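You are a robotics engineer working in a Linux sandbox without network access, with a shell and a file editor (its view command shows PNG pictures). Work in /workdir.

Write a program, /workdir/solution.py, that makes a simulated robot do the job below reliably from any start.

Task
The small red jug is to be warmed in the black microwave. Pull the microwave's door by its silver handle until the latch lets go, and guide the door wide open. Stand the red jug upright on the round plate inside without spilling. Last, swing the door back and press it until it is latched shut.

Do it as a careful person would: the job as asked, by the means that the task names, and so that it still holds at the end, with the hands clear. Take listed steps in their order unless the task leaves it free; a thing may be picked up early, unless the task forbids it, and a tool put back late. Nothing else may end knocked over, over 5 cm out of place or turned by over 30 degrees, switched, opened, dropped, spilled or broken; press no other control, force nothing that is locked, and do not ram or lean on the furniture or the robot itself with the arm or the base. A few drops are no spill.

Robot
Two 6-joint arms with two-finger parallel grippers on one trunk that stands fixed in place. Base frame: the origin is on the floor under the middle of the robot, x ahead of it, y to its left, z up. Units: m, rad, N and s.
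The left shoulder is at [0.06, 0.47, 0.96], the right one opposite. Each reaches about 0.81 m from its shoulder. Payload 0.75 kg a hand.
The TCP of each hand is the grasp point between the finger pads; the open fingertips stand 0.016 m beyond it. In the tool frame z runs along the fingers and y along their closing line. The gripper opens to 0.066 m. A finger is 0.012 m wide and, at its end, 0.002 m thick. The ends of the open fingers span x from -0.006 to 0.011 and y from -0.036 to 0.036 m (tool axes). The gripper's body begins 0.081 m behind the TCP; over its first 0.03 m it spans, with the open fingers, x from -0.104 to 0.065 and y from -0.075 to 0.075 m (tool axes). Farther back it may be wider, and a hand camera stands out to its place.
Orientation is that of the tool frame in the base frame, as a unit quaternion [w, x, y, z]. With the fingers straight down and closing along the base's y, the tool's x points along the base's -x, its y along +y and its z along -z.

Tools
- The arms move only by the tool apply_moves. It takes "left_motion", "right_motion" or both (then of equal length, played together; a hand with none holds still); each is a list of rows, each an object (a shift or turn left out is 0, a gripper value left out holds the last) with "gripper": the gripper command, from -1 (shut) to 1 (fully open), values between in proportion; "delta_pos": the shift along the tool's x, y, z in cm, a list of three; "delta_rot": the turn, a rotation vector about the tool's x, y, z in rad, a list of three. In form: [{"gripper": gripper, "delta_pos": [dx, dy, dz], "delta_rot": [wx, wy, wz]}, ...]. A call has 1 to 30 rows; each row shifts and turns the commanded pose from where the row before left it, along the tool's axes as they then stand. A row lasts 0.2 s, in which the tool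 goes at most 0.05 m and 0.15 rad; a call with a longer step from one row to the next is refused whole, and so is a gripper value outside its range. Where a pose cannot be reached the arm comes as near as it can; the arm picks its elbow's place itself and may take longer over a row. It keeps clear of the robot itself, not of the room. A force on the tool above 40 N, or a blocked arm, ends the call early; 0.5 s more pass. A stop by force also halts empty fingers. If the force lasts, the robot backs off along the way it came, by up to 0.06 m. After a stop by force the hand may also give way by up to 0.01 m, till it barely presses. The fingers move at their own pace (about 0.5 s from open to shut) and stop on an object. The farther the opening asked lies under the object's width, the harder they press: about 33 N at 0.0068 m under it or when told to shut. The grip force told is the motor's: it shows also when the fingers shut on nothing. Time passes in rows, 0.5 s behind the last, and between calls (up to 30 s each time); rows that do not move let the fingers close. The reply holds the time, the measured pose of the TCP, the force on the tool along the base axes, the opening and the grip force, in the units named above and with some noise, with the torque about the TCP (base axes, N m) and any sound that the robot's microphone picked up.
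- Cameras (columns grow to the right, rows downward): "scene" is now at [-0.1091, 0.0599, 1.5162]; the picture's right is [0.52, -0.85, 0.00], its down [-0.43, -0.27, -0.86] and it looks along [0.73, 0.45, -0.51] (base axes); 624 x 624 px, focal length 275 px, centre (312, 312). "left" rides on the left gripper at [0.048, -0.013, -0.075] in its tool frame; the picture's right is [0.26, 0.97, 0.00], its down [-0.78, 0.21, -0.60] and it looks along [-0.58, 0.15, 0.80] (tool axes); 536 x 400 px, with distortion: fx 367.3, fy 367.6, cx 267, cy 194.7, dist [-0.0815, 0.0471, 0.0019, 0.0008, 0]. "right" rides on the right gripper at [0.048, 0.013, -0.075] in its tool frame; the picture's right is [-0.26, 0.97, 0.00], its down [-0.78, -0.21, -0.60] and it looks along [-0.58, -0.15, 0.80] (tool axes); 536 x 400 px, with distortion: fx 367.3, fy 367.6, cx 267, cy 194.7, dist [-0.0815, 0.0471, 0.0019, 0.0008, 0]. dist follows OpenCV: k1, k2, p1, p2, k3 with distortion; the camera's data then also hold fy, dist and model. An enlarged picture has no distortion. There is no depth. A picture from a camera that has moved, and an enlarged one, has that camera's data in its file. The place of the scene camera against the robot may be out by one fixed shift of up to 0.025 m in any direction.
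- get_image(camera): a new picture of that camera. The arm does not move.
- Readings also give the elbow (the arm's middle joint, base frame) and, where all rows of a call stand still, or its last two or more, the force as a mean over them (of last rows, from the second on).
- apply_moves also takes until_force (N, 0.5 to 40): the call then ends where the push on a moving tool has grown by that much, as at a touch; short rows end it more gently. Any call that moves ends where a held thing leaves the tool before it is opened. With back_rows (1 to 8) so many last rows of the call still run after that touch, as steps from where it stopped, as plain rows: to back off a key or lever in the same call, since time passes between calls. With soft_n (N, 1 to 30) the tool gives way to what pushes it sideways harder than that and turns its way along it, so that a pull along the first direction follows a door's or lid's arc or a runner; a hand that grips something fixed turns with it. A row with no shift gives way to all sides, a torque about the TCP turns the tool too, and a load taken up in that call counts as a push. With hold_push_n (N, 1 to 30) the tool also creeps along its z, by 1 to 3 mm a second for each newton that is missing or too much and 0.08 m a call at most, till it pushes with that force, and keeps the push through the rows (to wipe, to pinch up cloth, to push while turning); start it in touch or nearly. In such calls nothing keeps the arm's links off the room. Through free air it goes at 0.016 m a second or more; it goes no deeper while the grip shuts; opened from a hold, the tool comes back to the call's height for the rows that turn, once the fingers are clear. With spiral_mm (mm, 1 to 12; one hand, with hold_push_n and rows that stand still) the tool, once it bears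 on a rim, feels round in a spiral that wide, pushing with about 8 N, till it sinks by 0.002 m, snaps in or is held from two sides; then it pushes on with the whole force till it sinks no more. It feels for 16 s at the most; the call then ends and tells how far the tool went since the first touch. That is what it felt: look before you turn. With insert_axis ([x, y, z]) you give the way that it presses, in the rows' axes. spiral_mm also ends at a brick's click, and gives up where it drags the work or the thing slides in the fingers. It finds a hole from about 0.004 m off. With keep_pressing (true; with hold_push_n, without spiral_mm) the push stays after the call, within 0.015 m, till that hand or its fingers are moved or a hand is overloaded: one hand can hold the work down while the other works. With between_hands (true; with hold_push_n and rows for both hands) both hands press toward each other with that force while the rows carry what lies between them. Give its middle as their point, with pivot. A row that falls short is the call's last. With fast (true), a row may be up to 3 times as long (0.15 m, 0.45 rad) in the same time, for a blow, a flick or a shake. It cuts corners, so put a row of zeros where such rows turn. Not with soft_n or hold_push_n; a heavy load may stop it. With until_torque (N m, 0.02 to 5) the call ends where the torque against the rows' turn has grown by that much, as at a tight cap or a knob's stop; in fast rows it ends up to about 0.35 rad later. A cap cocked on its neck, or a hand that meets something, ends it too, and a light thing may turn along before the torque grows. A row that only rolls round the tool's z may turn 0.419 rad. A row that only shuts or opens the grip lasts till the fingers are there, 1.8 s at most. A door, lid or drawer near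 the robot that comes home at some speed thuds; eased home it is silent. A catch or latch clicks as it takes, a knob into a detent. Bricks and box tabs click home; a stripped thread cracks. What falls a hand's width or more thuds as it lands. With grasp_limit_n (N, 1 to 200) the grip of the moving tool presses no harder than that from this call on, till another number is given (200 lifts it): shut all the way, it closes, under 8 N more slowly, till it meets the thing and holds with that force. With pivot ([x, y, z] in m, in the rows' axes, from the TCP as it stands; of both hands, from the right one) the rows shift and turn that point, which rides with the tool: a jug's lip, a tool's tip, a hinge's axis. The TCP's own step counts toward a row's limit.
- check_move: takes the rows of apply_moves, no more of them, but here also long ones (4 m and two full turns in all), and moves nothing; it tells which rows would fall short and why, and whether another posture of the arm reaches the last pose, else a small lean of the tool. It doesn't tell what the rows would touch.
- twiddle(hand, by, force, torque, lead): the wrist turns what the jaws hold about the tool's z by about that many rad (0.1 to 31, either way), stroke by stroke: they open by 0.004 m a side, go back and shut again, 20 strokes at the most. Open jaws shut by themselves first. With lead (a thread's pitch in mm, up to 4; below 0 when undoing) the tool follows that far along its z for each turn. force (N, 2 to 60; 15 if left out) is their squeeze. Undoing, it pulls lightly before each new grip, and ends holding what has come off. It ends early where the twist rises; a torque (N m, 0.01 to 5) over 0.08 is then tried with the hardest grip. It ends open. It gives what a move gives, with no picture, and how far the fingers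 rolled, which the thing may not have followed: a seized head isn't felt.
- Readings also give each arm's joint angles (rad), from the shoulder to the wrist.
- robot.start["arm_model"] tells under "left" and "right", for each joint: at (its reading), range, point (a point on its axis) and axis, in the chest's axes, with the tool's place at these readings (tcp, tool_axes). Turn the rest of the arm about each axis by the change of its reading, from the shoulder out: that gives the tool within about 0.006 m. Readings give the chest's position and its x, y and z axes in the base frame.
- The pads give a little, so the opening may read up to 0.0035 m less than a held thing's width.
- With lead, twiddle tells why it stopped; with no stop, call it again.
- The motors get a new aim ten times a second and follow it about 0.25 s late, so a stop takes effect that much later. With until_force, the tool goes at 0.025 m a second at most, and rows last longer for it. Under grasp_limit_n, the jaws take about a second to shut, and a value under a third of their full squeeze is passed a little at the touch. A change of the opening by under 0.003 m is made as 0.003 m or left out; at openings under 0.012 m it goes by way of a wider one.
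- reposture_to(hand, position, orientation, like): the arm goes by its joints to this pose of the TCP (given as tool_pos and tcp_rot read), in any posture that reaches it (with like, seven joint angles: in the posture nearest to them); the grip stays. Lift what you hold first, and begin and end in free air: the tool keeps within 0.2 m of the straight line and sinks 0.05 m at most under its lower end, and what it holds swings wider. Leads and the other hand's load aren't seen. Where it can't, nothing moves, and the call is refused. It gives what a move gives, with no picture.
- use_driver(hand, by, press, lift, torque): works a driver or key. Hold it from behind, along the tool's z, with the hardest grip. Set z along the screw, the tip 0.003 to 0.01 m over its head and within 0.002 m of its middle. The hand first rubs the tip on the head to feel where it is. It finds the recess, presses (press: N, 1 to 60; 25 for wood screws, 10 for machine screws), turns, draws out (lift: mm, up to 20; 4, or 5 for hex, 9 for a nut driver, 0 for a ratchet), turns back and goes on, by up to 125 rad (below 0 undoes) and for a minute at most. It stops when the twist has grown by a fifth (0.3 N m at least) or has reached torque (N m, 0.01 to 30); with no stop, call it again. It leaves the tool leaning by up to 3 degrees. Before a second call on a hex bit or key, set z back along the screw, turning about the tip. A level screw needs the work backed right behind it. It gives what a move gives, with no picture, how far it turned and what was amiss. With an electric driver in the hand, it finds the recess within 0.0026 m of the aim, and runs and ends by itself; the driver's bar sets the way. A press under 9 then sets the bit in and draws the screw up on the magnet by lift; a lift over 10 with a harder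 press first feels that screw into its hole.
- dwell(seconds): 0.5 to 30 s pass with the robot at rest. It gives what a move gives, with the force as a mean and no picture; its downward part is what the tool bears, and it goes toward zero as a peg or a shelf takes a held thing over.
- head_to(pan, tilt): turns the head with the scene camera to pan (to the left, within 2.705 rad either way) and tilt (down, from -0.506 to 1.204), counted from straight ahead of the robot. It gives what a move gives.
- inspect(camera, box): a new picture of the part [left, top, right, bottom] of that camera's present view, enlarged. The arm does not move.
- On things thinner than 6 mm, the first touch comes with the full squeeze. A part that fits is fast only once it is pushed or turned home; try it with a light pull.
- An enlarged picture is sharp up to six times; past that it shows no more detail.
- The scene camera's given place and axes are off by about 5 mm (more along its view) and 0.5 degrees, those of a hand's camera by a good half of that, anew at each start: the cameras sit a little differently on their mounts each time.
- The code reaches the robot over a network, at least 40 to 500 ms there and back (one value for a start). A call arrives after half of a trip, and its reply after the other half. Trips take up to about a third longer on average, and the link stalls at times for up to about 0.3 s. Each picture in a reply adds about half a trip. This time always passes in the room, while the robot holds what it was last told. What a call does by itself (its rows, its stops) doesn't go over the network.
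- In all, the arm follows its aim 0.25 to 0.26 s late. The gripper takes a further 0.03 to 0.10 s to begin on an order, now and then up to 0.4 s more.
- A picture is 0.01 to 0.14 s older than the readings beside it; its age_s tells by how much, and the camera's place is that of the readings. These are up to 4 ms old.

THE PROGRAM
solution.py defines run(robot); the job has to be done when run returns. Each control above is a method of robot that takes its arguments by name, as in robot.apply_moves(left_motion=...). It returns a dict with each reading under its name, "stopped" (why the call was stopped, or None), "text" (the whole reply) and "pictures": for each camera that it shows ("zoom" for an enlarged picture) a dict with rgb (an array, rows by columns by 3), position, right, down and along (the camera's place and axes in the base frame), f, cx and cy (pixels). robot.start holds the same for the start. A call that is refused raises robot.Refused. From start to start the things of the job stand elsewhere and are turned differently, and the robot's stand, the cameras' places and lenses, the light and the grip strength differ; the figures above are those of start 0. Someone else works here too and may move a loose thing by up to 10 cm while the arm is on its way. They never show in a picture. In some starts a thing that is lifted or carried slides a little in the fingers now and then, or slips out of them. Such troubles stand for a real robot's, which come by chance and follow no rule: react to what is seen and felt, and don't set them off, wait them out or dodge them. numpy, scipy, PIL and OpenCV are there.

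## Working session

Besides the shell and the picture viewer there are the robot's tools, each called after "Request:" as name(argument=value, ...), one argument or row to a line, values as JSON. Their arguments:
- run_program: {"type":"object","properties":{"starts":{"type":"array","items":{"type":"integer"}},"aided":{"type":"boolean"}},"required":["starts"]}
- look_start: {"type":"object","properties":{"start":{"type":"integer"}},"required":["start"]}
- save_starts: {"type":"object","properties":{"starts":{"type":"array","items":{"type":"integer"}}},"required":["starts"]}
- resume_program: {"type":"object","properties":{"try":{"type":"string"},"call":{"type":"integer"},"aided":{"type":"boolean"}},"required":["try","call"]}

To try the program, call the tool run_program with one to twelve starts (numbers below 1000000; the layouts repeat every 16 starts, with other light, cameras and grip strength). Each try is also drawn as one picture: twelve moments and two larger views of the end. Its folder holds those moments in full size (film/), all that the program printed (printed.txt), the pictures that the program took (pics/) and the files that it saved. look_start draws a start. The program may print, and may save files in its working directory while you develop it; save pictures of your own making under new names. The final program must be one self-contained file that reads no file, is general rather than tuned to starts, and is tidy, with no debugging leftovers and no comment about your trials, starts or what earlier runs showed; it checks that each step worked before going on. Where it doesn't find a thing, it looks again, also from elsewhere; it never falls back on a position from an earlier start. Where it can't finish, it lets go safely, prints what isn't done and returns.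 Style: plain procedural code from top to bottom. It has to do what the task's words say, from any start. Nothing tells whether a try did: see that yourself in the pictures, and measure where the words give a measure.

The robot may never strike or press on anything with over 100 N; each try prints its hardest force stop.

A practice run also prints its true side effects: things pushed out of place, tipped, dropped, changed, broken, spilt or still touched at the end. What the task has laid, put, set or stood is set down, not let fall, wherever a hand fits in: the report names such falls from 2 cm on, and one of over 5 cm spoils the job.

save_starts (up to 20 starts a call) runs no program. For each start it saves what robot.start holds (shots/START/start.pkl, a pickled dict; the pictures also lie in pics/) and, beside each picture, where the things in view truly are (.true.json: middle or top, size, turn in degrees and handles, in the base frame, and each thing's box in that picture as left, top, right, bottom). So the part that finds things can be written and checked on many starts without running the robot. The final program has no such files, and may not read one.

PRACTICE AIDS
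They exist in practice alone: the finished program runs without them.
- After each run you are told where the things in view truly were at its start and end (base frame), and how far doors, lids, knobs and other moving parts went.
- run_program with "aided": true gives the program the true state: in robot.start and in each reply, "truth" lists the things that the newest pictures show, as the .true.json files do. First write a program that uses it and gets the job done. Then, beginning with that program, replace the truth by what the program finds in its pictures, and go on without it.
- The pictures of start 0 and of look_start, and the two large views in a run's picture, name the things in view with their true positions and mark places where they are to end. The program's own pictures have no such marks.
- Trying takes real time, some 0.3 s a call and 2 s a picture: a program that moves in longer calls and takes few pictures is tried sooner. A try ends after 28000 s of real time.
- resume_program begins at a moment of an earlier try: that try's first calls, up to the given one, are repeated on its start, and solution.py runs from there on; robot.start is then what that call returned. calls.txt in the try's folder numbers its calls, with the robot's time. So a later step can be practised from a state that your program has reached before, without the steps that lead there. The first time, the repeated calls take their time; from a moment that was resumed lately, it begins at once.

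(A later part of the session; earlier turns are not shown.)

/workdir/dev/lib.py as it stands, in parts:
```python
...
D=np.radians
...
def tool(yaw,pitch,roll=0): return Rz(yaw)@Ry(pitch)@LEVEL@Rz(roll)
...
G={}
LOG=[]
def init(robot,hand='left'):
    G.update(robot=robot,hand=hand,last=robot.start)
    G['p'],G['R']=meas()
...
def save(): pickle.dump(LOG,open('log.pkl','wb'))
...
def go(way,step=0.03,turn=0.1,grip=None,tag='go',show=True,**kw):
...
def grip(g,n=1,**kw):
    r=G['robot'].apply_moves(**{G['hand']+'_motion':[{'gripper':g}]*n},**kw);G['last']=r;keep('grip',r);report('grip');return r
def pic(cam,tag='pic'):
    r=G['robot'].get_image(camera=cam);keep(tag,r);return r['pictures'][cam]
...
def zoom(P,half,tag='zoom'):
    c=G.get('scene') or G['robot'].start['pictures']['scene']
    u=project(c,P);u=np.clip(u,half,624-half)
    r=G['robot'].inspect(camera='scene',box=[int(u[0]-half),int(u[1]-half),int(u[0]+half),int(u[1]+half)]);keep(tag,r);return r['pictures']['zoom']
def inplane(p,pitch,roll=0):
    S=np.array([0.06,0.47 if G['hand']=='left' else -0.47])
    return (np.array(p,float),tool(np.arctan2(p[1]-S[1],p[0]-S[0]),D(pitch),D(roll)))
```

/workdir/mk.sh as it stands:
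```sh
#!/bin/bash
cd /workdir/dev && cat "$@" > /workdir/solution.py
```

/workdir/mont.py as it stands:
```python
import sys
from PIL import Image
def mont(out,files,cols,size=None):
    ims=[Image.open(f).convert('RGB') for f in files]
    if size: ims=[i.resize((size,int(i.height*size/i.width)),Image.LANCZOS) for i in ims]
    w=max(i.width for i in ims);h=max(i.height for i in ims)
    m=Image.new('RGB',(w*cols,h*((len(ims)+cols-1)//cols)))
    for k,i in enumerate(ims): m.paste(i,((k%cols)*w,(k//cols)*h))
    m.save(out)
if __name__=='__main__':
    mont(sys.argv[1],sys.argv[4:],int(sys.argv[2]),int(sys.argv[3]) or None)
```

View /workdir/pics/a.png

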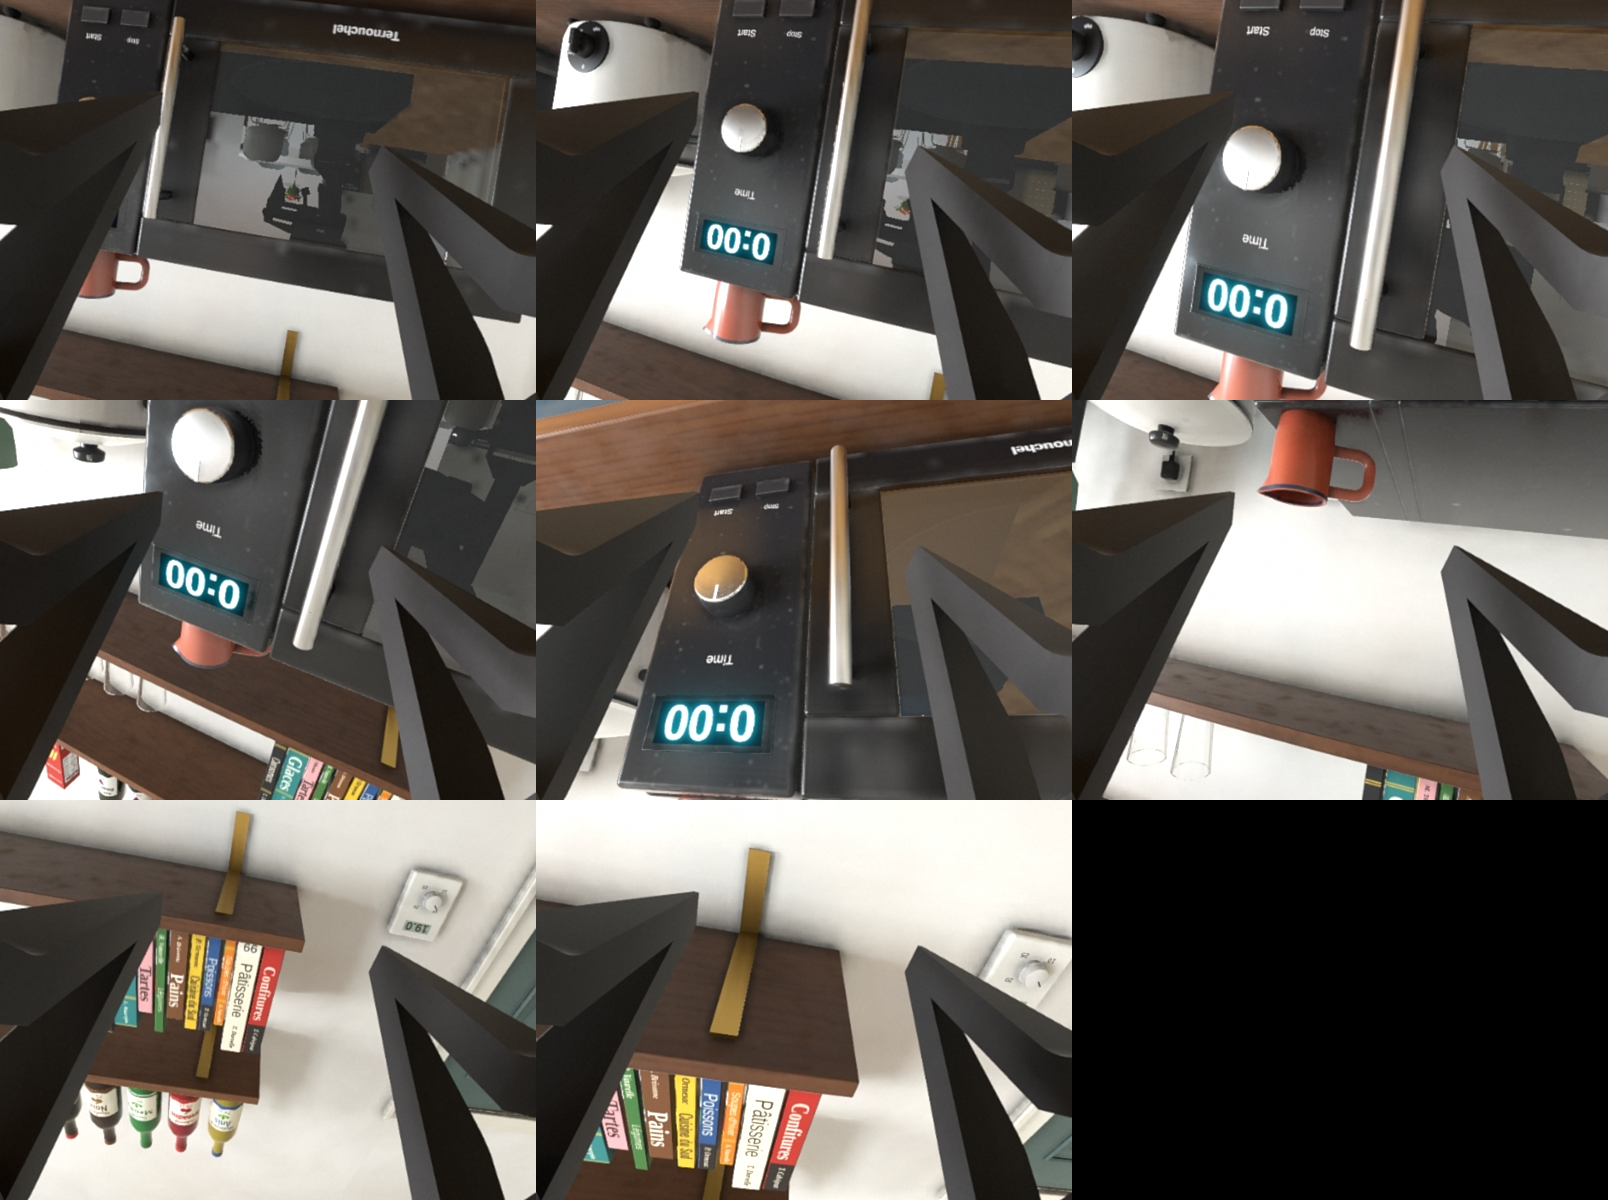

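View /workdir/pics/b.png

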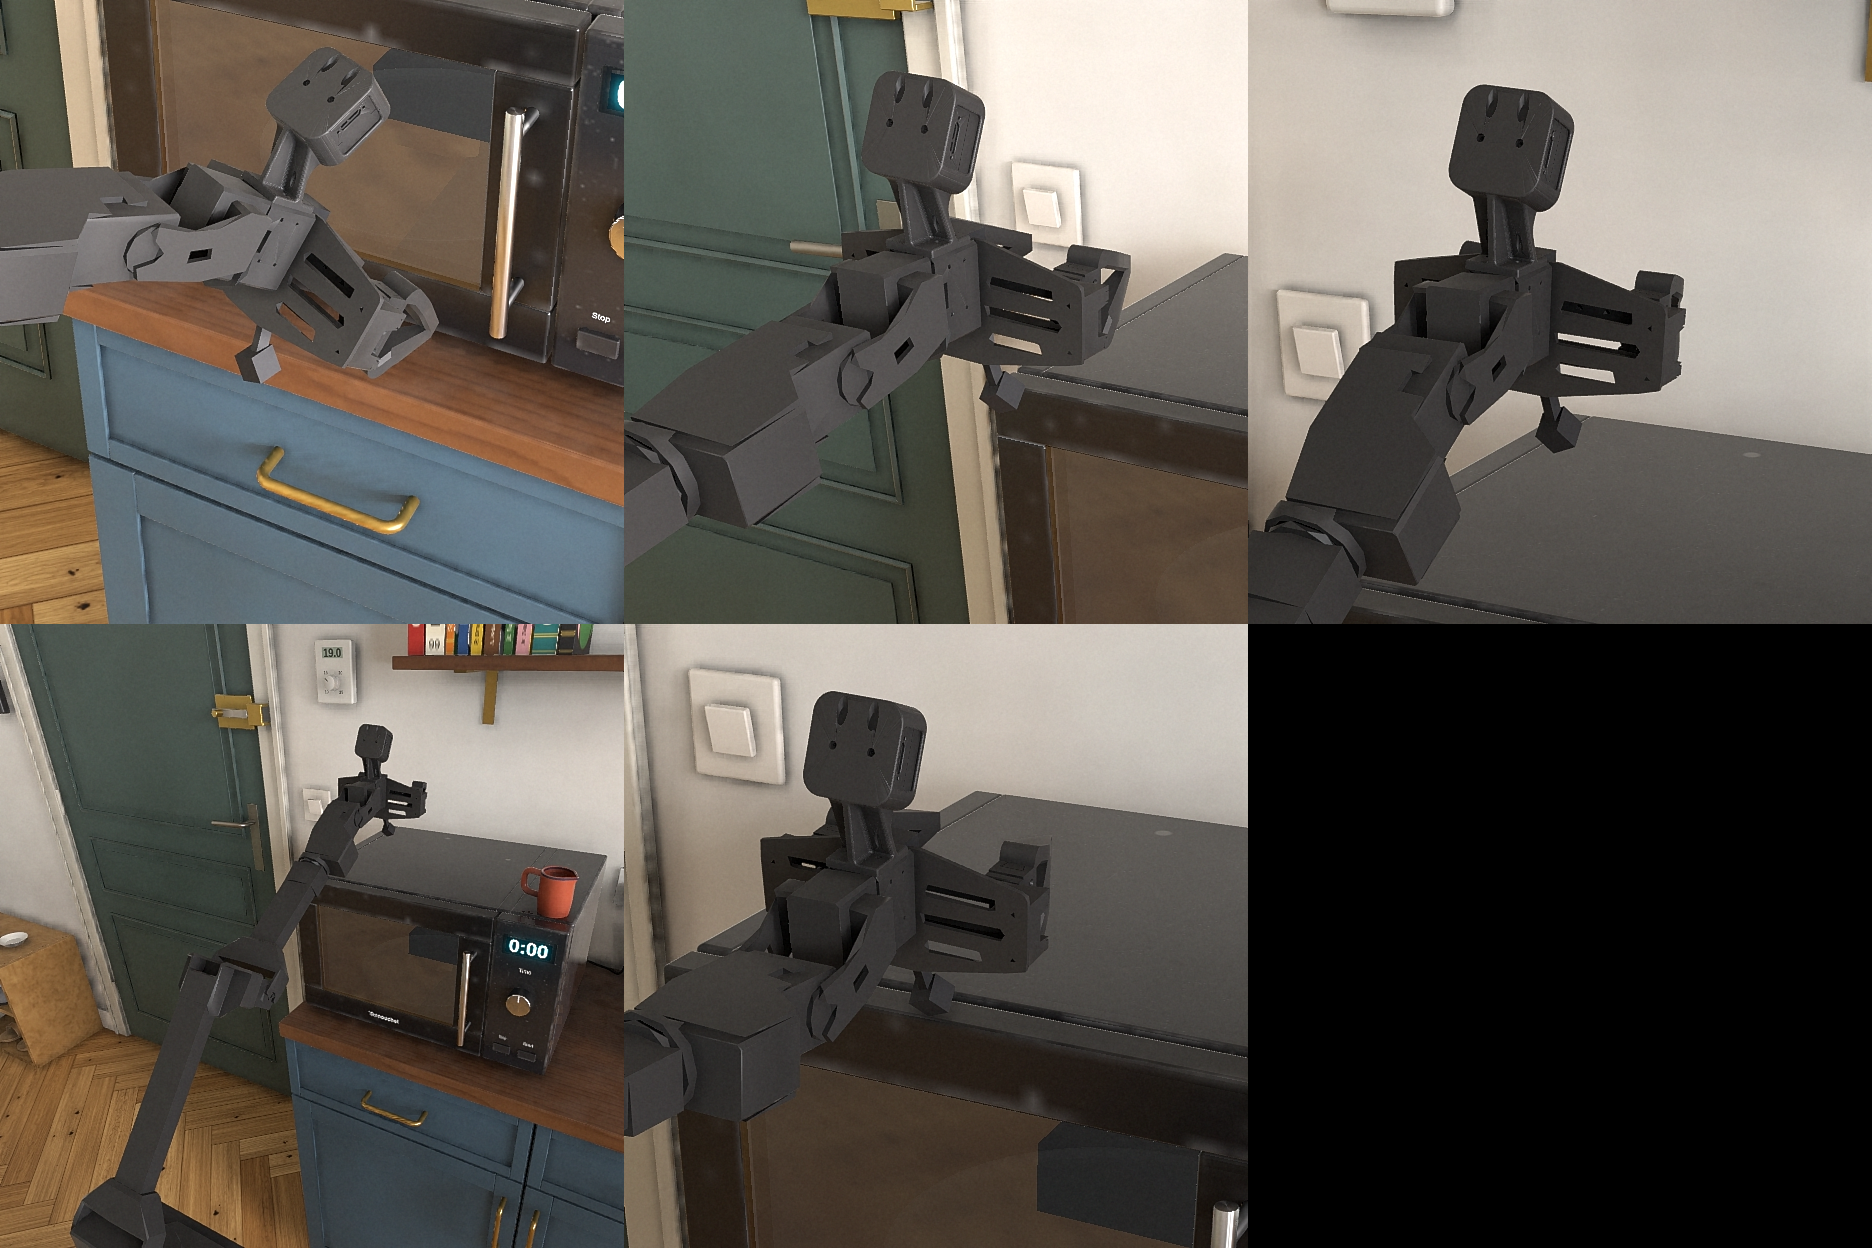

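```bash
cd /workdir && python3 -c "
import json,glob,pickle,collections
c=collections.defaultdict(list)
for f in sorted(glob.glob('shots/*/pics/*.true.json')):
    for t in json.load(open(f))['things']: c[t['name']].append(f.split('/')[1]+f.split('_')[-1][0])
for k,v in c.items(): print(k,len(v),v[:8])
L=pickle.load(open('runs/005_start4/log.pkl','rb'))
seen={}
for tag,r,p,M in L:
    for t in r.get('truth',[]): seen[t['name']+str(t.get('centre'))]=t
for t in seen.values(): print(t)
print(L[3][1]['text'])
"
python3 - <<'EOF'
import json,numpy as np
print('layout  body  handlebar  spout  nearest')
for i in range(16):
    j=[x for x in json.load(open(f'/workdir/shots/{i}/pics/000_scene.true.json'))['things'] if 'jug' in x['name']][0]
    S=np.array([0.06,-0.47 if i==15 else 0.47]);y=np.radians(j['yaw']);u=np.array([np.cos(y),np.sin(y)])
    b=np.array(j['centre'][:2])-0.017*u
    d=lambda p:np.linalg.norm(p-S)
    a=np.degrees(np.arctan2(*(b-S)[::-1]))
    print(i,'%.3f %.3f %.3f  %.3f rel %.0f'%(d(b),d(b+0.06*u),d(b-0.032*u),min(d(b)-0.0255,d(b+0.06*u)-0.006,d(b-0.032*u)),(j['yaw']-a+180)%360-180))
EOF
```

```text
microwave door 48 ['0l', '0r', '0s', '1l', '1r', '1s', '10l', '10r']
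starter culture jug 48 ['0l', '0r', '0s', '1l', '1r', '1s', '10l', '10r']
microwave time dial 39 ['0l', '0r', '0s', '10l', '10r', '10s', '11l', '11r']
microwave stop button 24 ['0l', '0r', '0s', '10l', '10r', '10s', '11l', '11r']
microwave start button 15 ['10l', '10r', '10s', '11l', '11r', '11s', '15l', '15r']
microwave plate 15 ['12l', '12r', '12s', '14l', '14r', '14s', '3l', '3r']
microwave turntable 3 ['15l', '15r', '15s']
{'name': 'microwave door', 'centre': [0.646, 0.436, 1.011], 'handles': [[0.594, 0.276, 1.011]], 'moves': 'turns', 'axis': [0.0, 0.0, -1.0], 'pivot': [0.632, 0.623, 1.005], 'now': -0.0, 'shut_open': [0.0, 100.0]}
{'name': 'starter culture jug', 'centre': [0.699, 0.189, 1.183], 'size': [0.098, 0.051, 0.065], 'yaw': 69.0, 'tilt': 0, 'foot_top_z': [1.15, 1.215], 'handles': [[0.714, 0.229, 1.187]]}
{'name': 'microwave plate', 'top': [0.826, 0.428, 0.912], 'size': [0.218, 0.218], 'yaw': -90.0}
{'name': 'microwave time dial', 'centre': [0.621, 0.192, 1.017], 'handles': [[0.618, 0.192, 1.017]], 'moves': 'turns', 'axis': [1.0, 0.0, 0.0], 'pivot': [0.632, 0.192, 1.017], 'now': -0.0, 'shut_open': [0.0, 330.0]}
{'name': 'microwave stop button', 'centre': [0.63, 0.214, 0.909], 'handles': [[0.628, 0.214, 0.909]], 'moves': 'slides', 'axis': [1.0, 0.0, 0.0], 'now': -0.0, 'shut_open': [0.0, 0.002]}
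{'name': 'microwave start button', 'centre': [0.63, 0.17, 0.909], 'handles': [[0.628, 0.17, 0.909]], 'moves': 'slides', 'axis': [1.0, 0.0, 0.0], 'now': -0.0, 'shut_open': [0.0, 0.002]}
{'name': 'microwave turntable', 'centre': [0.826, 0.428, 0.908], 'moves': 'turns', 'axis': [0.0, 0.0, 1.0], 'pivot': [0.826, 0.428, 0.9], 'now': 0.0, 'shut_open': [0.0, 90.0]}
{'name': 'first sideboard drawer', 'centre': [0.749, 0.39, 0.721], 'handles': [[0.548, 0.39, 0.745]], 'moves': 'slides', 'axis': [-1.0, 0.0, 0.0], 'now': 0.0, 'shut_open': [0.0, 0.32]}
{'name': 'book', 'centre': [0.953, 0.446, 1.589], 'size': [0.016, 0.11, 0.178], 'yaw': -91.0, 'tilt': 0, 'foot_top_z': [1.5, 1.678]}
{'name': 'book', 'centre': [0.952, 0.371, 1.589], 'size': [0.028, 0.11, 0.178], 'yaw': -90.0, 'tilt': 0, 'foot_top_z': [1.5, 1.678]}
{'name': 'book', 'centre': [0.962, 0.424, 1.599], 'size': [0.02, 0.125, 0.198], 'yaw': -90.0, 'tilt': 0, 'foot_top_z': [1.5, 1.698]}
{'name': 'book', 'centre': [0.962, 0.399, 1.599], 'size': [0.02, 0.125, 0.198], 'yaw': -91.0, 'tilt': 0, 'foot_top_z': [1.5, 1.698]}
{'name': 'book', 'centre': [0.957, 0.321, 1.589], 'size': [0.024, 0.11, 0.178], 'yaw': -89.0, 'tilt': 0, 'foot_top_z': [1.5, 1.678]}
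{'name': 'book', 'centre': [0.977, 0.476, 1.619], 'size': [0.036, 0.155, 0.238], 'yaw': -90.0, 'tilt': 0, 'foot_top_z': [1.5, 1.738]}
{'name': 'book', 'centre': [0.978, 0.514, 1.619], 'size': [0.032, 0.155, 0.238], 'yaw': -89.0, 'tilt': 0, 'foot_top_z': [1.5, 1.738]}
{'name': 'book', 'centre': [0.97, 0.346, 1.609], 'size': [0.016, 0.14, 0.218], 'yaw': -89.0, 'tilt': 0, 'foot_top_z': [1.5, 1.718]}
{'name': 'book', 'centre': [0.973, 0.286, 1.609], 'size': [0.04, 0.14, 0.218], 'yaw': -90.0, 'tilt': 0, 'foot_top_z': [1.5, 1.718]}
{'name': 'book', 'centre': [0.977, 0.25, 1.619], 'size': [0.024, 0.155, 0.238], 'yaw': -90.0, 'tilt': 0, 'foot_top_z': [1.5, 1.738]}
clock: 4.4
left_tool_pos: [0.3808, 0.4009, 1.0488]
left_tcp_rot: [0.448, 0.097, 0.887, -0.048]
left_ft_force: [6.4, -0.3, 5.7]
left_moment: [0.04, 0.4, 0.01]
left_width: 0.0659
left_grip_force: 0.0
left_joint angles: [0.208, -0.613, 0.0, 2.426, 0.019, 0.393, -0.026]
left_elbow: [-0.0609, 0.4961, 1.2399]
right_tool_pos: [0.3006, -0.4702, 1.1582]
right_tcp_rot: [-0.004, 0.001, 1.0, -0.002]
right_ft_force: [1.0, 0.1, 0.4]
right_moment: [0.11, -0.02, 0.03]
right_width: 0.0659
right_grip_force: 0.0
right_joint angles: [0.002, -0.335, 0.0, 1.585, -0.003, 1.901, 0.002]
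right_elbow: [0.018, -0.4701, 1.2631]
left joints allow a turn about the tool's z of: [2.967, -2.967]
chest position: [0.0001, -0.0, 0.96]
chest axes: [[1.0, 0.0, 0.0], [0.0, 1.0, 0.0], [0.0, 0.0, 1.0]]
head pan, tilt: [0.48, 0.522]
layout  body  handlebar  spout  nearest
0 0.796 0.827 0.780  0.770 rel 60
1 0.784 0.842 0.753  0.753 rel -14
2 0.811 0.752 0.842  0.746 rel 166
3 0.765 0.825 0.733  0.733 rel -3
4 0.699 0.697 0.702  0.674 rel 94
5 0.839 0.782 0.870  0.776 rel 163
6 0.764 0.725 0.785  0.719 rel -132
7 0.723 0.698 0.738  0.692 rel 116
8 0.670 0.653 0.680  0.644 rel 108
9 0.823 0.785 0.844  0.779 rel -131
10 0.793 0.822 0.779  0.768 rel 63
11 0.760 0.710 0.787  0.704 rel 147
12 0.844 0.827 0.854  0.818 rel -108
13 0.701 0.654 0.727  0.648 rel 143
14 0.817 0.846 0.804  0.792 rel 63
15 0.388 0.416 0.376  0.362 rel 66
```

```bash
cd /workdir/dev && sed -i "s/extra=\[l for l in r\['text'\].split('\\\\n') if not l.startswith((/extra=[l for l in r['text'].split('\\\\n') if not l.startswith(('left joints allow','right joints allow',/" lib.py && grep -n extra= lib.py && cat > e2.py <<'EOF'
def onplane(c,u,v,z):
    d=c['along']+c['right']*(u-c['cx'])/c['f']+c['down']*(v-c['cy'])/c['f']
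    return c['position']+d*(z-c['position'][2])/d[2]
def names(r): print('   ',[(t['name'],t.get('centre')) for t in r.get('truth',[]) if 'microwave' not in t['name']])
def run(robot):
    init(robot,'right')
    c=robot.start['pictures']['scene']
    pot=onplane(c,587,427,0.895);print('potato',pot,'lid knob',onplane(c,513,302,1.09))
    print('board',[onplane(c,u,v,0.872) for u,v in ((547,407),(553,440),(621,460))])
    robot.head_to(pan=-0.4,tilt=0.6);G['scene']=pic('scene');names(LOG[-1][1])
    zoom(pot,52);names(LOG[-1][1])
    zoom([0.7,-0.75,0.9],90);names(LOG[-1][1])
    zoom([0.78,0.0,1.0],70);names(LOG[-1][1])
    go([inplane(pot+[-0.12,-0.03,0.12],70)],tag='view');pic('right');names(LOG[-1][1])
    go([inplane(pot+[-0.06,-0.02,0.03],45)],tag='near',grip=-1);pic('right');names(LOG[-1][1])
    go([inplane(pot+[-0.06,-0.02,0.005],45)],tag='near');zoom(pot,52)
    go([inplane(pot+[-0.015,-0.005,0.005],45)],tag='push',step=0.005,until_force=15);pic('right');zoom(pot,52);names(LOG[-1][1])
    go([inplane(pot+[-0.12,-0.03,0.12],70)],tag='view',grip=1);pic('right');names(LOG[-1][1])
    save()
EOF
/workdir/mk.sh lib.py e2.py
```

```text
49:    extra=[l for l in r['text'].split('\n') if not l.startswith(('left joints allow','right joints allow','left_','right_','chest','head pan','clock'))]
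```

Request:
run_program(
  starts=[4],
  aided=true,
)

```text
start 4: the program ran to its end; ended at 12 s after 16 calls; force stops 0; side effects: none; picture: runs/006_start4/film.png
truly, at the start (base frame, m): microwave door middle [0.646, 0.436, 1.011], turned to 0.0 degrees (shut 0.0, open 100.0); starter culture jug middle [0.699, 0.189, 1.183], turned 69.0 degrees; microwave plate top [0.826, 0.428, 0.912], turned -90.0 degrees; microwave time dial middle [0.621, 0.192, 1.017], turned to -0.0 degrees (shut 0.0, open 330.0)
truly, at the end (base frame, m): microwave door middle [0.646, 0.436, 1.011], turned to 0.0 degrees (shut 0.0, open 100.0); starter culture jug middle [0.699, 0.189, 1.183], turned 69.0 degrees; potato middle [0.644, -0.309, 0.898], turned 175.0 degrees; vegetable board middle [0.638, -0.319, 0.866], turned -90.0 degrees; stand mixer beater middle [0.758, -0.53, 0.991], turned to 0.0 degrees (shut 0.0, open 180.0); mixer bowl middle [0.758, -0.548, 0.976], turned -90.0 degrees; rice cooker heat dial middle [0.711, -0.12, 0.912], turned to 210.0 degrees (shut 210.0, open 0.0); stand mixer head middle [0.839, -0.53, 1.146], turned to -0.0 degrees (shut 0.0, open 50.0); stand mixer middle [0.828, -0.53, 0.972], turned -90.0 degrees; rice cooker lid middle [0.841, -0.12, 1.075], turned -90.0 degrees; rice cooker middle [0.841, -0.12, 0.955], turned -90.0 degrees; second sideboard drawer middle [0.749, -0.13, 0.721], slid to 0.0 (shut 0.0, open 0.32); microwave time dial middle [0.621, 0.192, 1.017], turned to -0.0 degrees (shut 0.0, open 330.0); slice of bread middle [0.644, -0.78, 0.879]
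truly, parts that move: microwave door turns from 0 (shut) to 100 (open) degrees: 0 at the start, 0 to 0 on the way, 0 at the end; microwave time dial turns from 0 (shut) to 330 (open) degrees: -0 at the start, -0 to -0 on the way, -0 at the end; stand mixer beater turns from 0 (shut) to 180 (open) degrees: 0 at the start, 0 to 0 on the way, 0 at the end; rice cooker heat dial turns from 210 (shut) to 0 (open) degrees: 210 at the start, 210 to 210 on the way, 210 at the end; stand mixer head turns from 0 (shut) to 50 (open) degrees: -0 at the start, -0 to -0 on the way, -0 at the end; second sideboard drawer slides from 0 (shut) to 320 (open) mm: 0 at the start, 0 to 0 on the way, 0 at the end; middle sideboard drawer slides from 0 (shut) to 320 (open) mm: 0 at the start, 0 to 0 on the way, 0 at the end
48, 0.976]), ('stand mixer beater', [0.758, -0.53, 0.991]), ('rice cooker heat dial', [0.711, -0.12, 0.912]), ('stand mixer', [0.828, -0.53, 0.972]), ('rice cooker', [0.841, -0.12, 0.955]), ('second sideboard drawer', [0.749, -0.13, 0.721]), ('rice cooker lid', [0.841, -0.12, 1.075]), ('stand mixer head', [0.839, -0.53, 1.146]), ('middle sideboard drawer', [0.749, -0.65, 0.721]), ('slice of bread', [0.644, -0.78, 0.879]), ('sandwich board', [0.643, -0.78, 0.866])]
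near t 8.4 p [ 0.604  -0.3484  0.9055] err [ 2.7 -0.2  5.5] ypr [12.6 44.7 -0.1] e [ 0.  -0.3 -0. ] F [4.6, 1.6, 5.9] w 0.0 q [0.22, 0.386, 0.0, 1.787, 0.002, 0.18, -0.003] [] []
STOP stopped in row 3 (right hand): the force on the tool changed by as much as was asked; the commanded pose now lies on the row's line, as far along as the tool got
push t 9.9 p [ 0.6061 -0.3471  0.8983] err [0. 0. 0.] ypr [12.8 45.4  0.2] e [0. 0. 0.] F [10.8, 4.2, 0.5] w 0.0 q [0.22, 0.407, 0.0, 1.773, 0.016, 0.183, -0.014] [] ["stopped in row 3 (right hand): the force on the tool changed by as much as was asked; the commanded pose now lies on the row's line, as far along as the tool got"]
    [('starter culture jug', [0.699, 0.189, 1.183]), ('vegetable board', [0.638, -0.319, 0.866]), ('potato', [0.644, -0.309, 0.898]), ('mixer bowl', [0.758, -0.548, 0.976]), ('rice cooker heat dial', [0.711, -0.12, 0.912]), ('stand mixer beater', [0.758, -0.53, 0.991]), ('second sideboard drawer', [0.749, -0.13, 0.721]), ('stand mixer', [0.828, -0.53, 0.972]), ('rice cooker', [0.841, -0.12, 0.955]), ('rice cooker lid', [0.841, -0.12, 1.075]), ('middle sideboard drawer', [0.749, -0.65, 0.721]), ('stand mixer head', [0.839, -0.53, 1.146]), ('slice of bread', [0.644, -0.78, 0.879]), ('sandwich board', [0.643, -0.78, 0.866])]
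view t 11.9 p [ 0.5387 -0.3603  1.0037] err [ -2.6  -2.1 -11.3] ypr [12.1 71.  -0.9] e [-0.5  0.9 -0.1] F [-2.0, 0.5, -8.0] w 0.0659 q [0.227, 0.241, 0.0, 1.478, -0.005, 1.091, 0.0] [] []
    [('starter culture jug', [0.699, 0.189, 1.183]), ('potato', [0.644, -0.309, 0.898]), ('vegetable board', [0.638, -0.319, 0.866]), ('stand mixer beater', [0.758, -0.53, 0.991]), ('mixer bowl', [0.758, -0.548, 0.976]), ('rice cooker heat dial', [0.711, -0.12, 0.912]), ('stand mixer head', [0.839, -0.53, 1.146]), ('stand mixer', [0.828, -0.53, 0.972]), ('rice cooker lid', [0.841, -0.12, 1.075]), ('rice cooker', [0.841, -0.12, 0.955]), ('second sideboard drawer', [0.749, -0.13, 0.721]), ('slice of bread', [0.644, -0.78, 0.879])]
```

```bash
cd /workdir && head -3 runs/006_start4/printed.txt | cut -c1-300; python3 -c "
import pickle
L=pickle.load(open('runs/006_start4/log.pkl','rb'))
seen={}
for tag,r,p,M in L:
    for t in r.get('truth',[]): seen[t['name']]=t
for t in seen.values():
    if 'microw' not in t['name']: print(t)
"; python3 mont.py pics/a.png 3 520 $(ls runs/006_start4/pics/*zoom.png | head -3) $(ls runs/006_start4/pics/*zoom.png | tail -1) $(ls runs/006_start4/pics/*right.png | sed -n '2p;4p')
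```

```text
potato [ 0.6613 -0.3282  0.895 ] lid knob [ 0.8965 -0.1226  1.09  ]
board [array([ 0.7224, -0.2596,  0.872 ]), array([ 0.6014, -0.2572,  0.872 ]), array([ 0.6099, -0.3896,  0.872 ])]
    [('starter culture jug', [0.699, 0.189, 1.183])]
{'name': 'starter culture jug', 'centre': [0.699, 0.189, 1.183], 'size': [0.098, 0.051, 0.065], 'yaw': 69.0, 'tilt': 0, 'foot_top_z': [1.15, 1.215], 'handles': [[0.714, 0.229, 1.187]]}
{'name': 'potato', 'centre': [0.644, -0.309, 0.898], 'size': [0.091, 0.066, 0.053], 'yaw': 175.0, 'tilt': 0, 'foot_top_z': [0.872, 0.925]}
{'name': 'vegetable board', 'centre': [0.638, -0.319, 0.866], 'size': [0.13, 0.125, 0.012], 'yaw': -90.0, 'tilt': 0, 'foot_top_z': [0.86, 0.872]}
{'name': 'stand mixer beater', 'centre': [0.758, -0.53, 0.991], 'moves': 'turns', 'axis': [0.0, 0.0, 1.0], 'pivot': [0.758, -0.53, 1.048], 'now': 0.0, 'shut_open': [0.0, 180.0]}
{'name': 'mixer bowl', 'centre': [0.758, -0.548, 0.976], 'size': [0.237, 0.2, 0.15], 'yaw': -90.0, 'tilt': 0, 'foot_top_z': [0.9, 1.051], 'handles': [[0.758, -0.66, 1.0]]}
{'name': 'rice cooker heat dial', 'centre': [0.711, -0.12, 0.912], 'handles': [[0.712, -0.12, 0.912]], 'moves': 'turns', 'axis': [-1.0, 0.0, 0.0], 'pivot': [0.721, -0.12, 0.912], 'now': 210.0, 'shut_open': [210.0, 0.0]}
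{'name': 'stand mixer head', 'centre': [0.839, -0.53, 1.146], 'handles': [[0.662, -0.53, 1.148]], 'moves': 'turns', 'axis': [0.0, 1.0, 0.0], 'pivot': [0.963, -0.53, 1.092], 'now': -0.0, 'shut_open': [0.0, 50.0]}
{'name': 'stand mixer', 'centre': [0.828, -0.53, 0.972], 'size': [0.254, 0.35, 0.224], 'yaw': -90.0, 'tilt': 0, 'foot_top_z': [0.86, 1.084]}
{'name': 'rice cooker lid', 'centre': [0.841, -0.12, 1.075], 'size': [0.24, 0.236, 0.063], 'yaw': -90.0, 'tilt': 0, 'foot_top_z': [1.043, 1.106], 'handles': [[0.841, -0.12, 1.098]]}
{'name': 'rice cooker', 'centre': [0.841, -0.12, 0.955], 'size': [0.3, 0.236, 0.19], 'yaw': -90.0, 'tilt': 0, 'foot_top_z': [0.86, 1.05], 'handles': [[0.841, -0.26, 1.012], [0.841, 0.02, 1.012]]}
{'name': 'second sideboard drawer', 'centre': [0.749, -0.13, 0.721], 'handles': [[0.548, -0.13, 0.745]], 'moves': 'slides', 'axis': [-1.0, 0.0, 0.0], 'now': 0.0, 'shut_open': [0.0, 0.32]}
{'name': 'middle sideboard drawer', 'centre': [0.749, -0.65, 0.721], 'handles': [[0.548, -0.65, 0.745]], 'moves': 'slides', 'axis': [-1.0, 0.0, 0.0], 'now': 0.0, 'shut_open': [0.0, 0.32]}
{'name': 'slice of bread', 'centre': [0.644, -0.78, 0.879], 'corners': [[0.598, -0.729, 0.882], [0.595, -0.827, 0.879], [0.697, -0.823, 0.883], [0.695, -0.734, 0.882]], 'top_z': 0.885}
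{'name': 'sandwich board', 'centre': [0.643, -0.78, 0.866], 'size': [0.17, 0.135, 0.012], 'yaw': -90.0, 'tilt': 0, 'foot_top_z': [0.86, 0.872]}
```

View /workdir/pics/a.png

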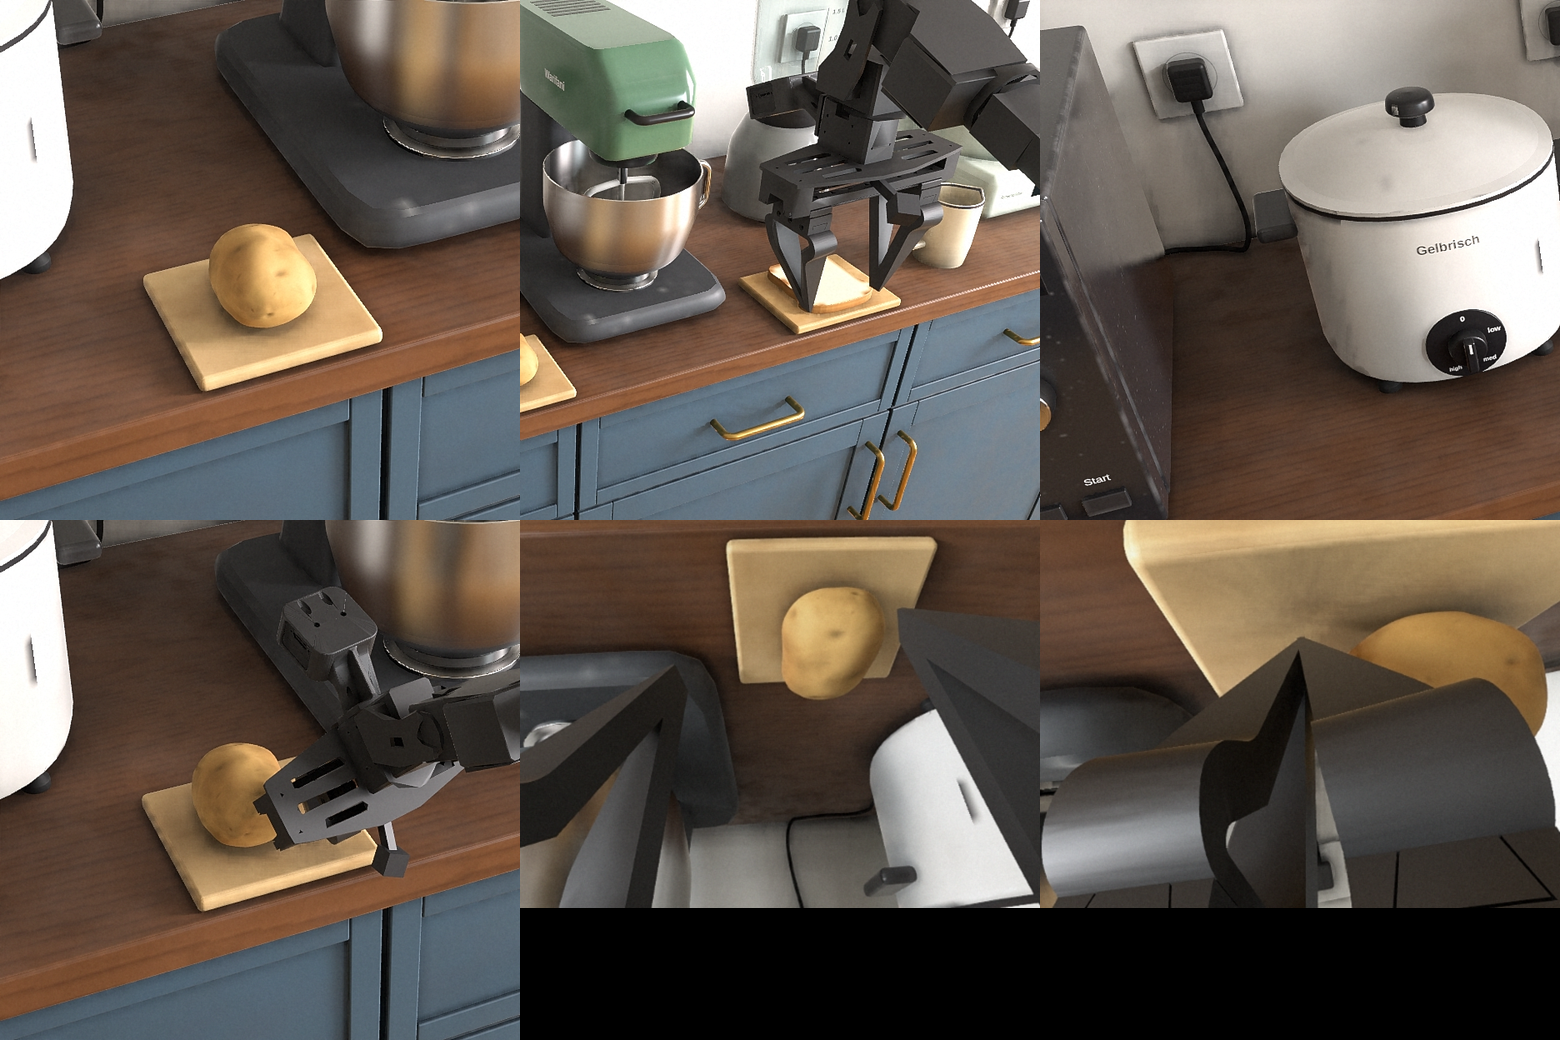

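```bash
cd /workdir/dev && cat > e3.py <<'EOF'
def names(r): print('   ',[(t['name'],t.get('centre')) for t in r.get('truth',[]) if 'microwave' not in t['name'] and t['name']!='book'])
def run(robot):
    init(robot,'left')
    T=tool(0,D(40),D(90))
    go([([0.42,0.39,1.0],tool(0,D(55),D(45))),([0.49,0.39,0.795],T)],tag='pre',grip=0.3)
    pic('left')
    go([([0.55,0.39,0.745],T)],tag='at',step=0.015);pic('left')
    grip(-1)
    go([([0.50,0.39,0.745],T),([0.42,0.39,0.745],tool(0,D(50),D(90)))],tag='pull',step=0.015)
    grip(0.3)
    go([([0.39,0.39,0.80],tool(0,D(55),D(90))),([0.42,0.39,0.95],tool(0,D(90),D(90)))],tag='up',grip=1)
    pic('left');names(LOG[-1][1])
    go([([0.45,0.39,0.93],tool(0,D(95),0))],tag='up');pic('left');names(LOG[-1][1])
    zoom([0.5,0.39,0.75],100);names(LOG[-1][1])
    save()
EOF
/workdir/mk.sh lib.py e3.py
```

```text
(no output)
```

Request:
run_program(
  starts=[4],
  aided=true,
)

```text
start 4: the program ran to its end; ended at 19 s after 12 calls; force stops 0; side effects: sideboard drawer1 was changed; picture: runs/007_start4/film.png
truly, at the start (base frame, m): microwave door middle [0.646, 0.436, 1.011], turned to 0.0 degrees (shut 0.0, open 100.0); starter culture jug middle [0.699, 0.189, 1.183], turned 69.0 degrees; microwave plate top [0.826, 0.428, 0.912], turned -90.0 degrees; microwave time dial middle [0.621, 0.192, 1.017], turned to -0.0 degrees (shut 0.0, open 330.0)
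truly, at the end (base frame, m): microwave door middle [0.646, 0.436, 1.011], turned to 0.0 degrees (shut 0.0, open 100.0); starter culture jug middle [0.699, 0.189, 1.183], turned 69.0 degrees; first sideboard drawer middle [0.624, 0.39, 0.721], slid to 0.1251 (shut 0.0, open 0.32); fork middle [0.604, 0.441, 0.696], turned -1.0 degrees; spoon middle [0.604, 0.373, 0.698], turned 1.0 degrees; spoon middle [0.604, 0.326, 0.698], turned 0.0 degrees; fork middle [0.605, 0.49, 0.696], turned 0.0 degrees; spoon middle [0.604, 0.276, 0.698], turned -1.0 degrees; microwave stop button middle [0.63, 0.214, 0.909], slid to -0.0 (shut 0.0, open 0.002); spoon middle [0.606, 0.229, 0.698], turned 1.0 degrees; fork middle [0.605, 0.584, 0.696], turned -1.0 degrees; microwave start button middle [0.63, 0.17, 0.909], slid to -0.0 (shut 0.0, open 0.002); microwave time dial middle [0.621, 0.192, 1.017], turned to -0.0 degrees (shut 0.0, open 330.0); microwave turntable middle [0.826, 0.428, 0.908], turned to 0.0 degrees (shut 0.0, open 90.0)
truly, parts that move: microwave door turns from 0 (shut) to 100 (open) degrees: 0 at the start, 0 to 0 on the way, 0 at the end; microwave time dial turns from 0 (shut) to 330 (open) degrees: -0 at the start, -0 to -0 on the way, -0 at the end; microwave stop button slides from 0 (shut) to 2 (open) mm: -0 at the start, -0 to -0 on the way, -0 at the end; first sideboard drawer slides from 0 (shut) to 320 (open) mm: 0 at the start, 0 to 125.1 on the way, 125.1 at the end; microwave start button slides from 0 (shut) to 2 (open) mm: -0 at the start, -0 to -0 on the way, -0 at the end; microwave turntable turns from 0 (shut) to 90 (open) degrees: 0 at the start, 0 to 0 on the way, 0 at the end; first sideboard door turns from 0 (shut) to 92 (open)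 degrees: 0 at the start, 0 to 0 on the way, 0 at the end
pre t 4.4 p [0.4884 0.3884 0.7966] err [-1.6 -1.6  1.6] ypr [-0.1 40.2 89.9] e [-0.1  0.2  0. ] F [-7.4, 1.1, 8.2] w 0.0428 q [0.288, 0.44, 0.0, 2.34, -2.695, 0.529, 1.368] [] []
at t 6.5 p [0.5495 0.3897 0.7474] err [-0.5 -0.3  2.4] ypr [-0.  40.1 90.2] e [ 0.2  0.1 -0.2] F [-10.6, 0.7, 6.6] w 0.0428 q [0.234, 0.684, 0.0, 2.082, -2.77, 0.51, 1.389] [] []
grip t 7.9 p [0.5549 0.3892 0.7527] err [ 4.9 -0.8  7.7] ypr [ 0.2 39.  88.9] e [-0.9 -1.   0.9] F [-2.4, 0.8, 6.4] w 0.0101 q [0.236, 0.681, 0.0, 2.07, -2.759, 0.517, 1.403] [] []
pull t 10.6 p [0.4321 0.388  0.7522] err [12.1 -2.   7.2] ypr [-0.3 47.8 88.2] e [-1.2 -2.2  1. ] F [17.6, -5.3, -2.9] w 0.0097 q [0.33, 0.499, 0.0, 2.456, -2.726, 0.564, 1.487] [] []
grip t 12.4 p [0.4324 0.3872 0.7524] err [12.4 -2.8  7.4] ypr [-0.5 47.7 87.3] e [-1.8 -2.3  1.5] F [2.7, -0.7, 2.2] w 0.0432 q [0.332, 0.499, 0.0, 2.456, -2.726, 0.562, 1.503] [] ["left hand out of reach, approached as far as the arm can: row 1 (row 1: the arm can't take that pose from this posture; short by 0.0 m and 0.052 rad)"]
up t 14.3 p [0.387  0.3939 0.8161] err [ -33.     3.9 -133.9] ypr [-0.  59.7 88.2] e [ -0.5 -30.3   1.7] F [0.9, -1.3, -4.2] w 0.0659 q [0.325, 0.115, 0.0, 2.522, -1.585, 0.162, 0.326] [] ["left hand out of reach, approached as far as the arm can: row 5 (row 5: the arm can't take that pose from this posture; short by 0.018 m and 0.07 rad)"]
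    [('starter culture jug', [0.699, 0.189, 1.183]), ('first sideboard drawer', [0.624, 0.39, 0.721])]
up t 18.3 p [0.426  0.3917 0.8246] err [ -24.     1.7 -105.4] ypr [-1.8 63.6 -3.2] e [ -1.1 -31.3   1.4] F [-9.8, 3.4, 3.1] w 0.0659 q [0.267, 0.171, 0.0, 2.337, -0.517, 0.213, 0.773] [] []
    [('starter culture jug', [0.699, 0.189, 1.183]), ('first sideboard drawer', [0.624, 0.39, 0.721])]
    [('starter culture jug', [0.699, 0.189, 1.183]), ('first sideboard drawer', [0.624, 0.39, 0.721]), ('fork', [0.604, 0.441, 0.696]), ('spoon', [0.604, 0.373, 0.698]), ('spoon', [0.604, 0.326, 0.698]), ('fork', [0.605, 0.49, 0.696]), ('spoon', [0.604, 0.276, 0.698]), ('spoon', [0.606, 0.229, 0.698]), ('fork', [0.605, 0.584, 0.696])]
```

```bash
cd /workdir && python3 -c "
import pickle
L=pickle.load(open('runs/007_start4/log.pkl','rb'))
for t in L[-1][1]['truth']:
    if 'microw' not in t['name']: print(t)
"; python3 mont.py pics/a.png 2 620 $(ls runs/007_start4/pics/*zoom.png | tail -1) $(ls runs/007_start4/pics/*left.png | sed -n '2p;3p;5p')
```

```text
{'name': 'starter culture jug', 'centre': [0.699, 0.189, 1.183], 'size': [0.098, 0.051, 0.065], 'yaw': 69.0, 'tilt': 0, 'foot_top_z': [1.15, 1.215], 'handles': [[0.714, 0.229, 1.187]]}
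{'name': 'first sideboard drawer', 'centre': [0.624, 0.39, 0.721], 'handles': [[0.423, 0.39, 0.745]], 'moves': 'slides', 'axis': [-1.0, 0.0, 0.0], 'now': 0.1251, 'shut_open': [0.0, 0.32]}
{'name': 'fork', 'centre': [0.604, 0.441, 0.696], 'size': [0.195, 0.022, 0.003], 'yaw': -1.0, 'tilt': 0, 'foot_top_z': [0.695, 0.698]}
{'name': 'spoon', 'centre': [0.604, 0.373, 0.698], 'size': [0.194, 0.039, 0.007], 'yaw': 1.0, 'tilt': 0, 'foot_top_z': [0.695, 0.702]}
{'name': 'spoon', 'centre': [0.604, 0.326, 0.698], 'size': [0.194, 0.039, 0.007], 'yaw': 0.0, 'tilt': 0, 'foot_top_z': [0.695, 0.702]}
{'name': 'fork', 'centre': [0.605, 0.49, 0.696], 'size': [0.195, 0.022, 0.003], 'yaw': 0.0, 'tilt': 0, 'foot_top_z': [0.695, 0.698]}
{'name': 'spoon', 'centre': [0.604, 0.276, 0.698], 'size': [0.194, 0.039, 0.007], 'yaw': -1.0, 'tilt': 0, 'foot_top_z': [0.695, 0.702]}
{'name': 'spoon', 'centre': [0.606, 0.229, 0.698], 'size': [0.194, 0.039, 0.007], 'yaw': 1.0, 'tilt': 0, 'foot_top_z': [0.695, 0.702]}
{'name': 'fork', 'centre': [0.605, 0.584, 0.696], 'size': [0.195, 0.022, 0.003], 'yaw': -1.0, 'tilt': 0, 'foot_top_z': [0.695, 0.698]}
```

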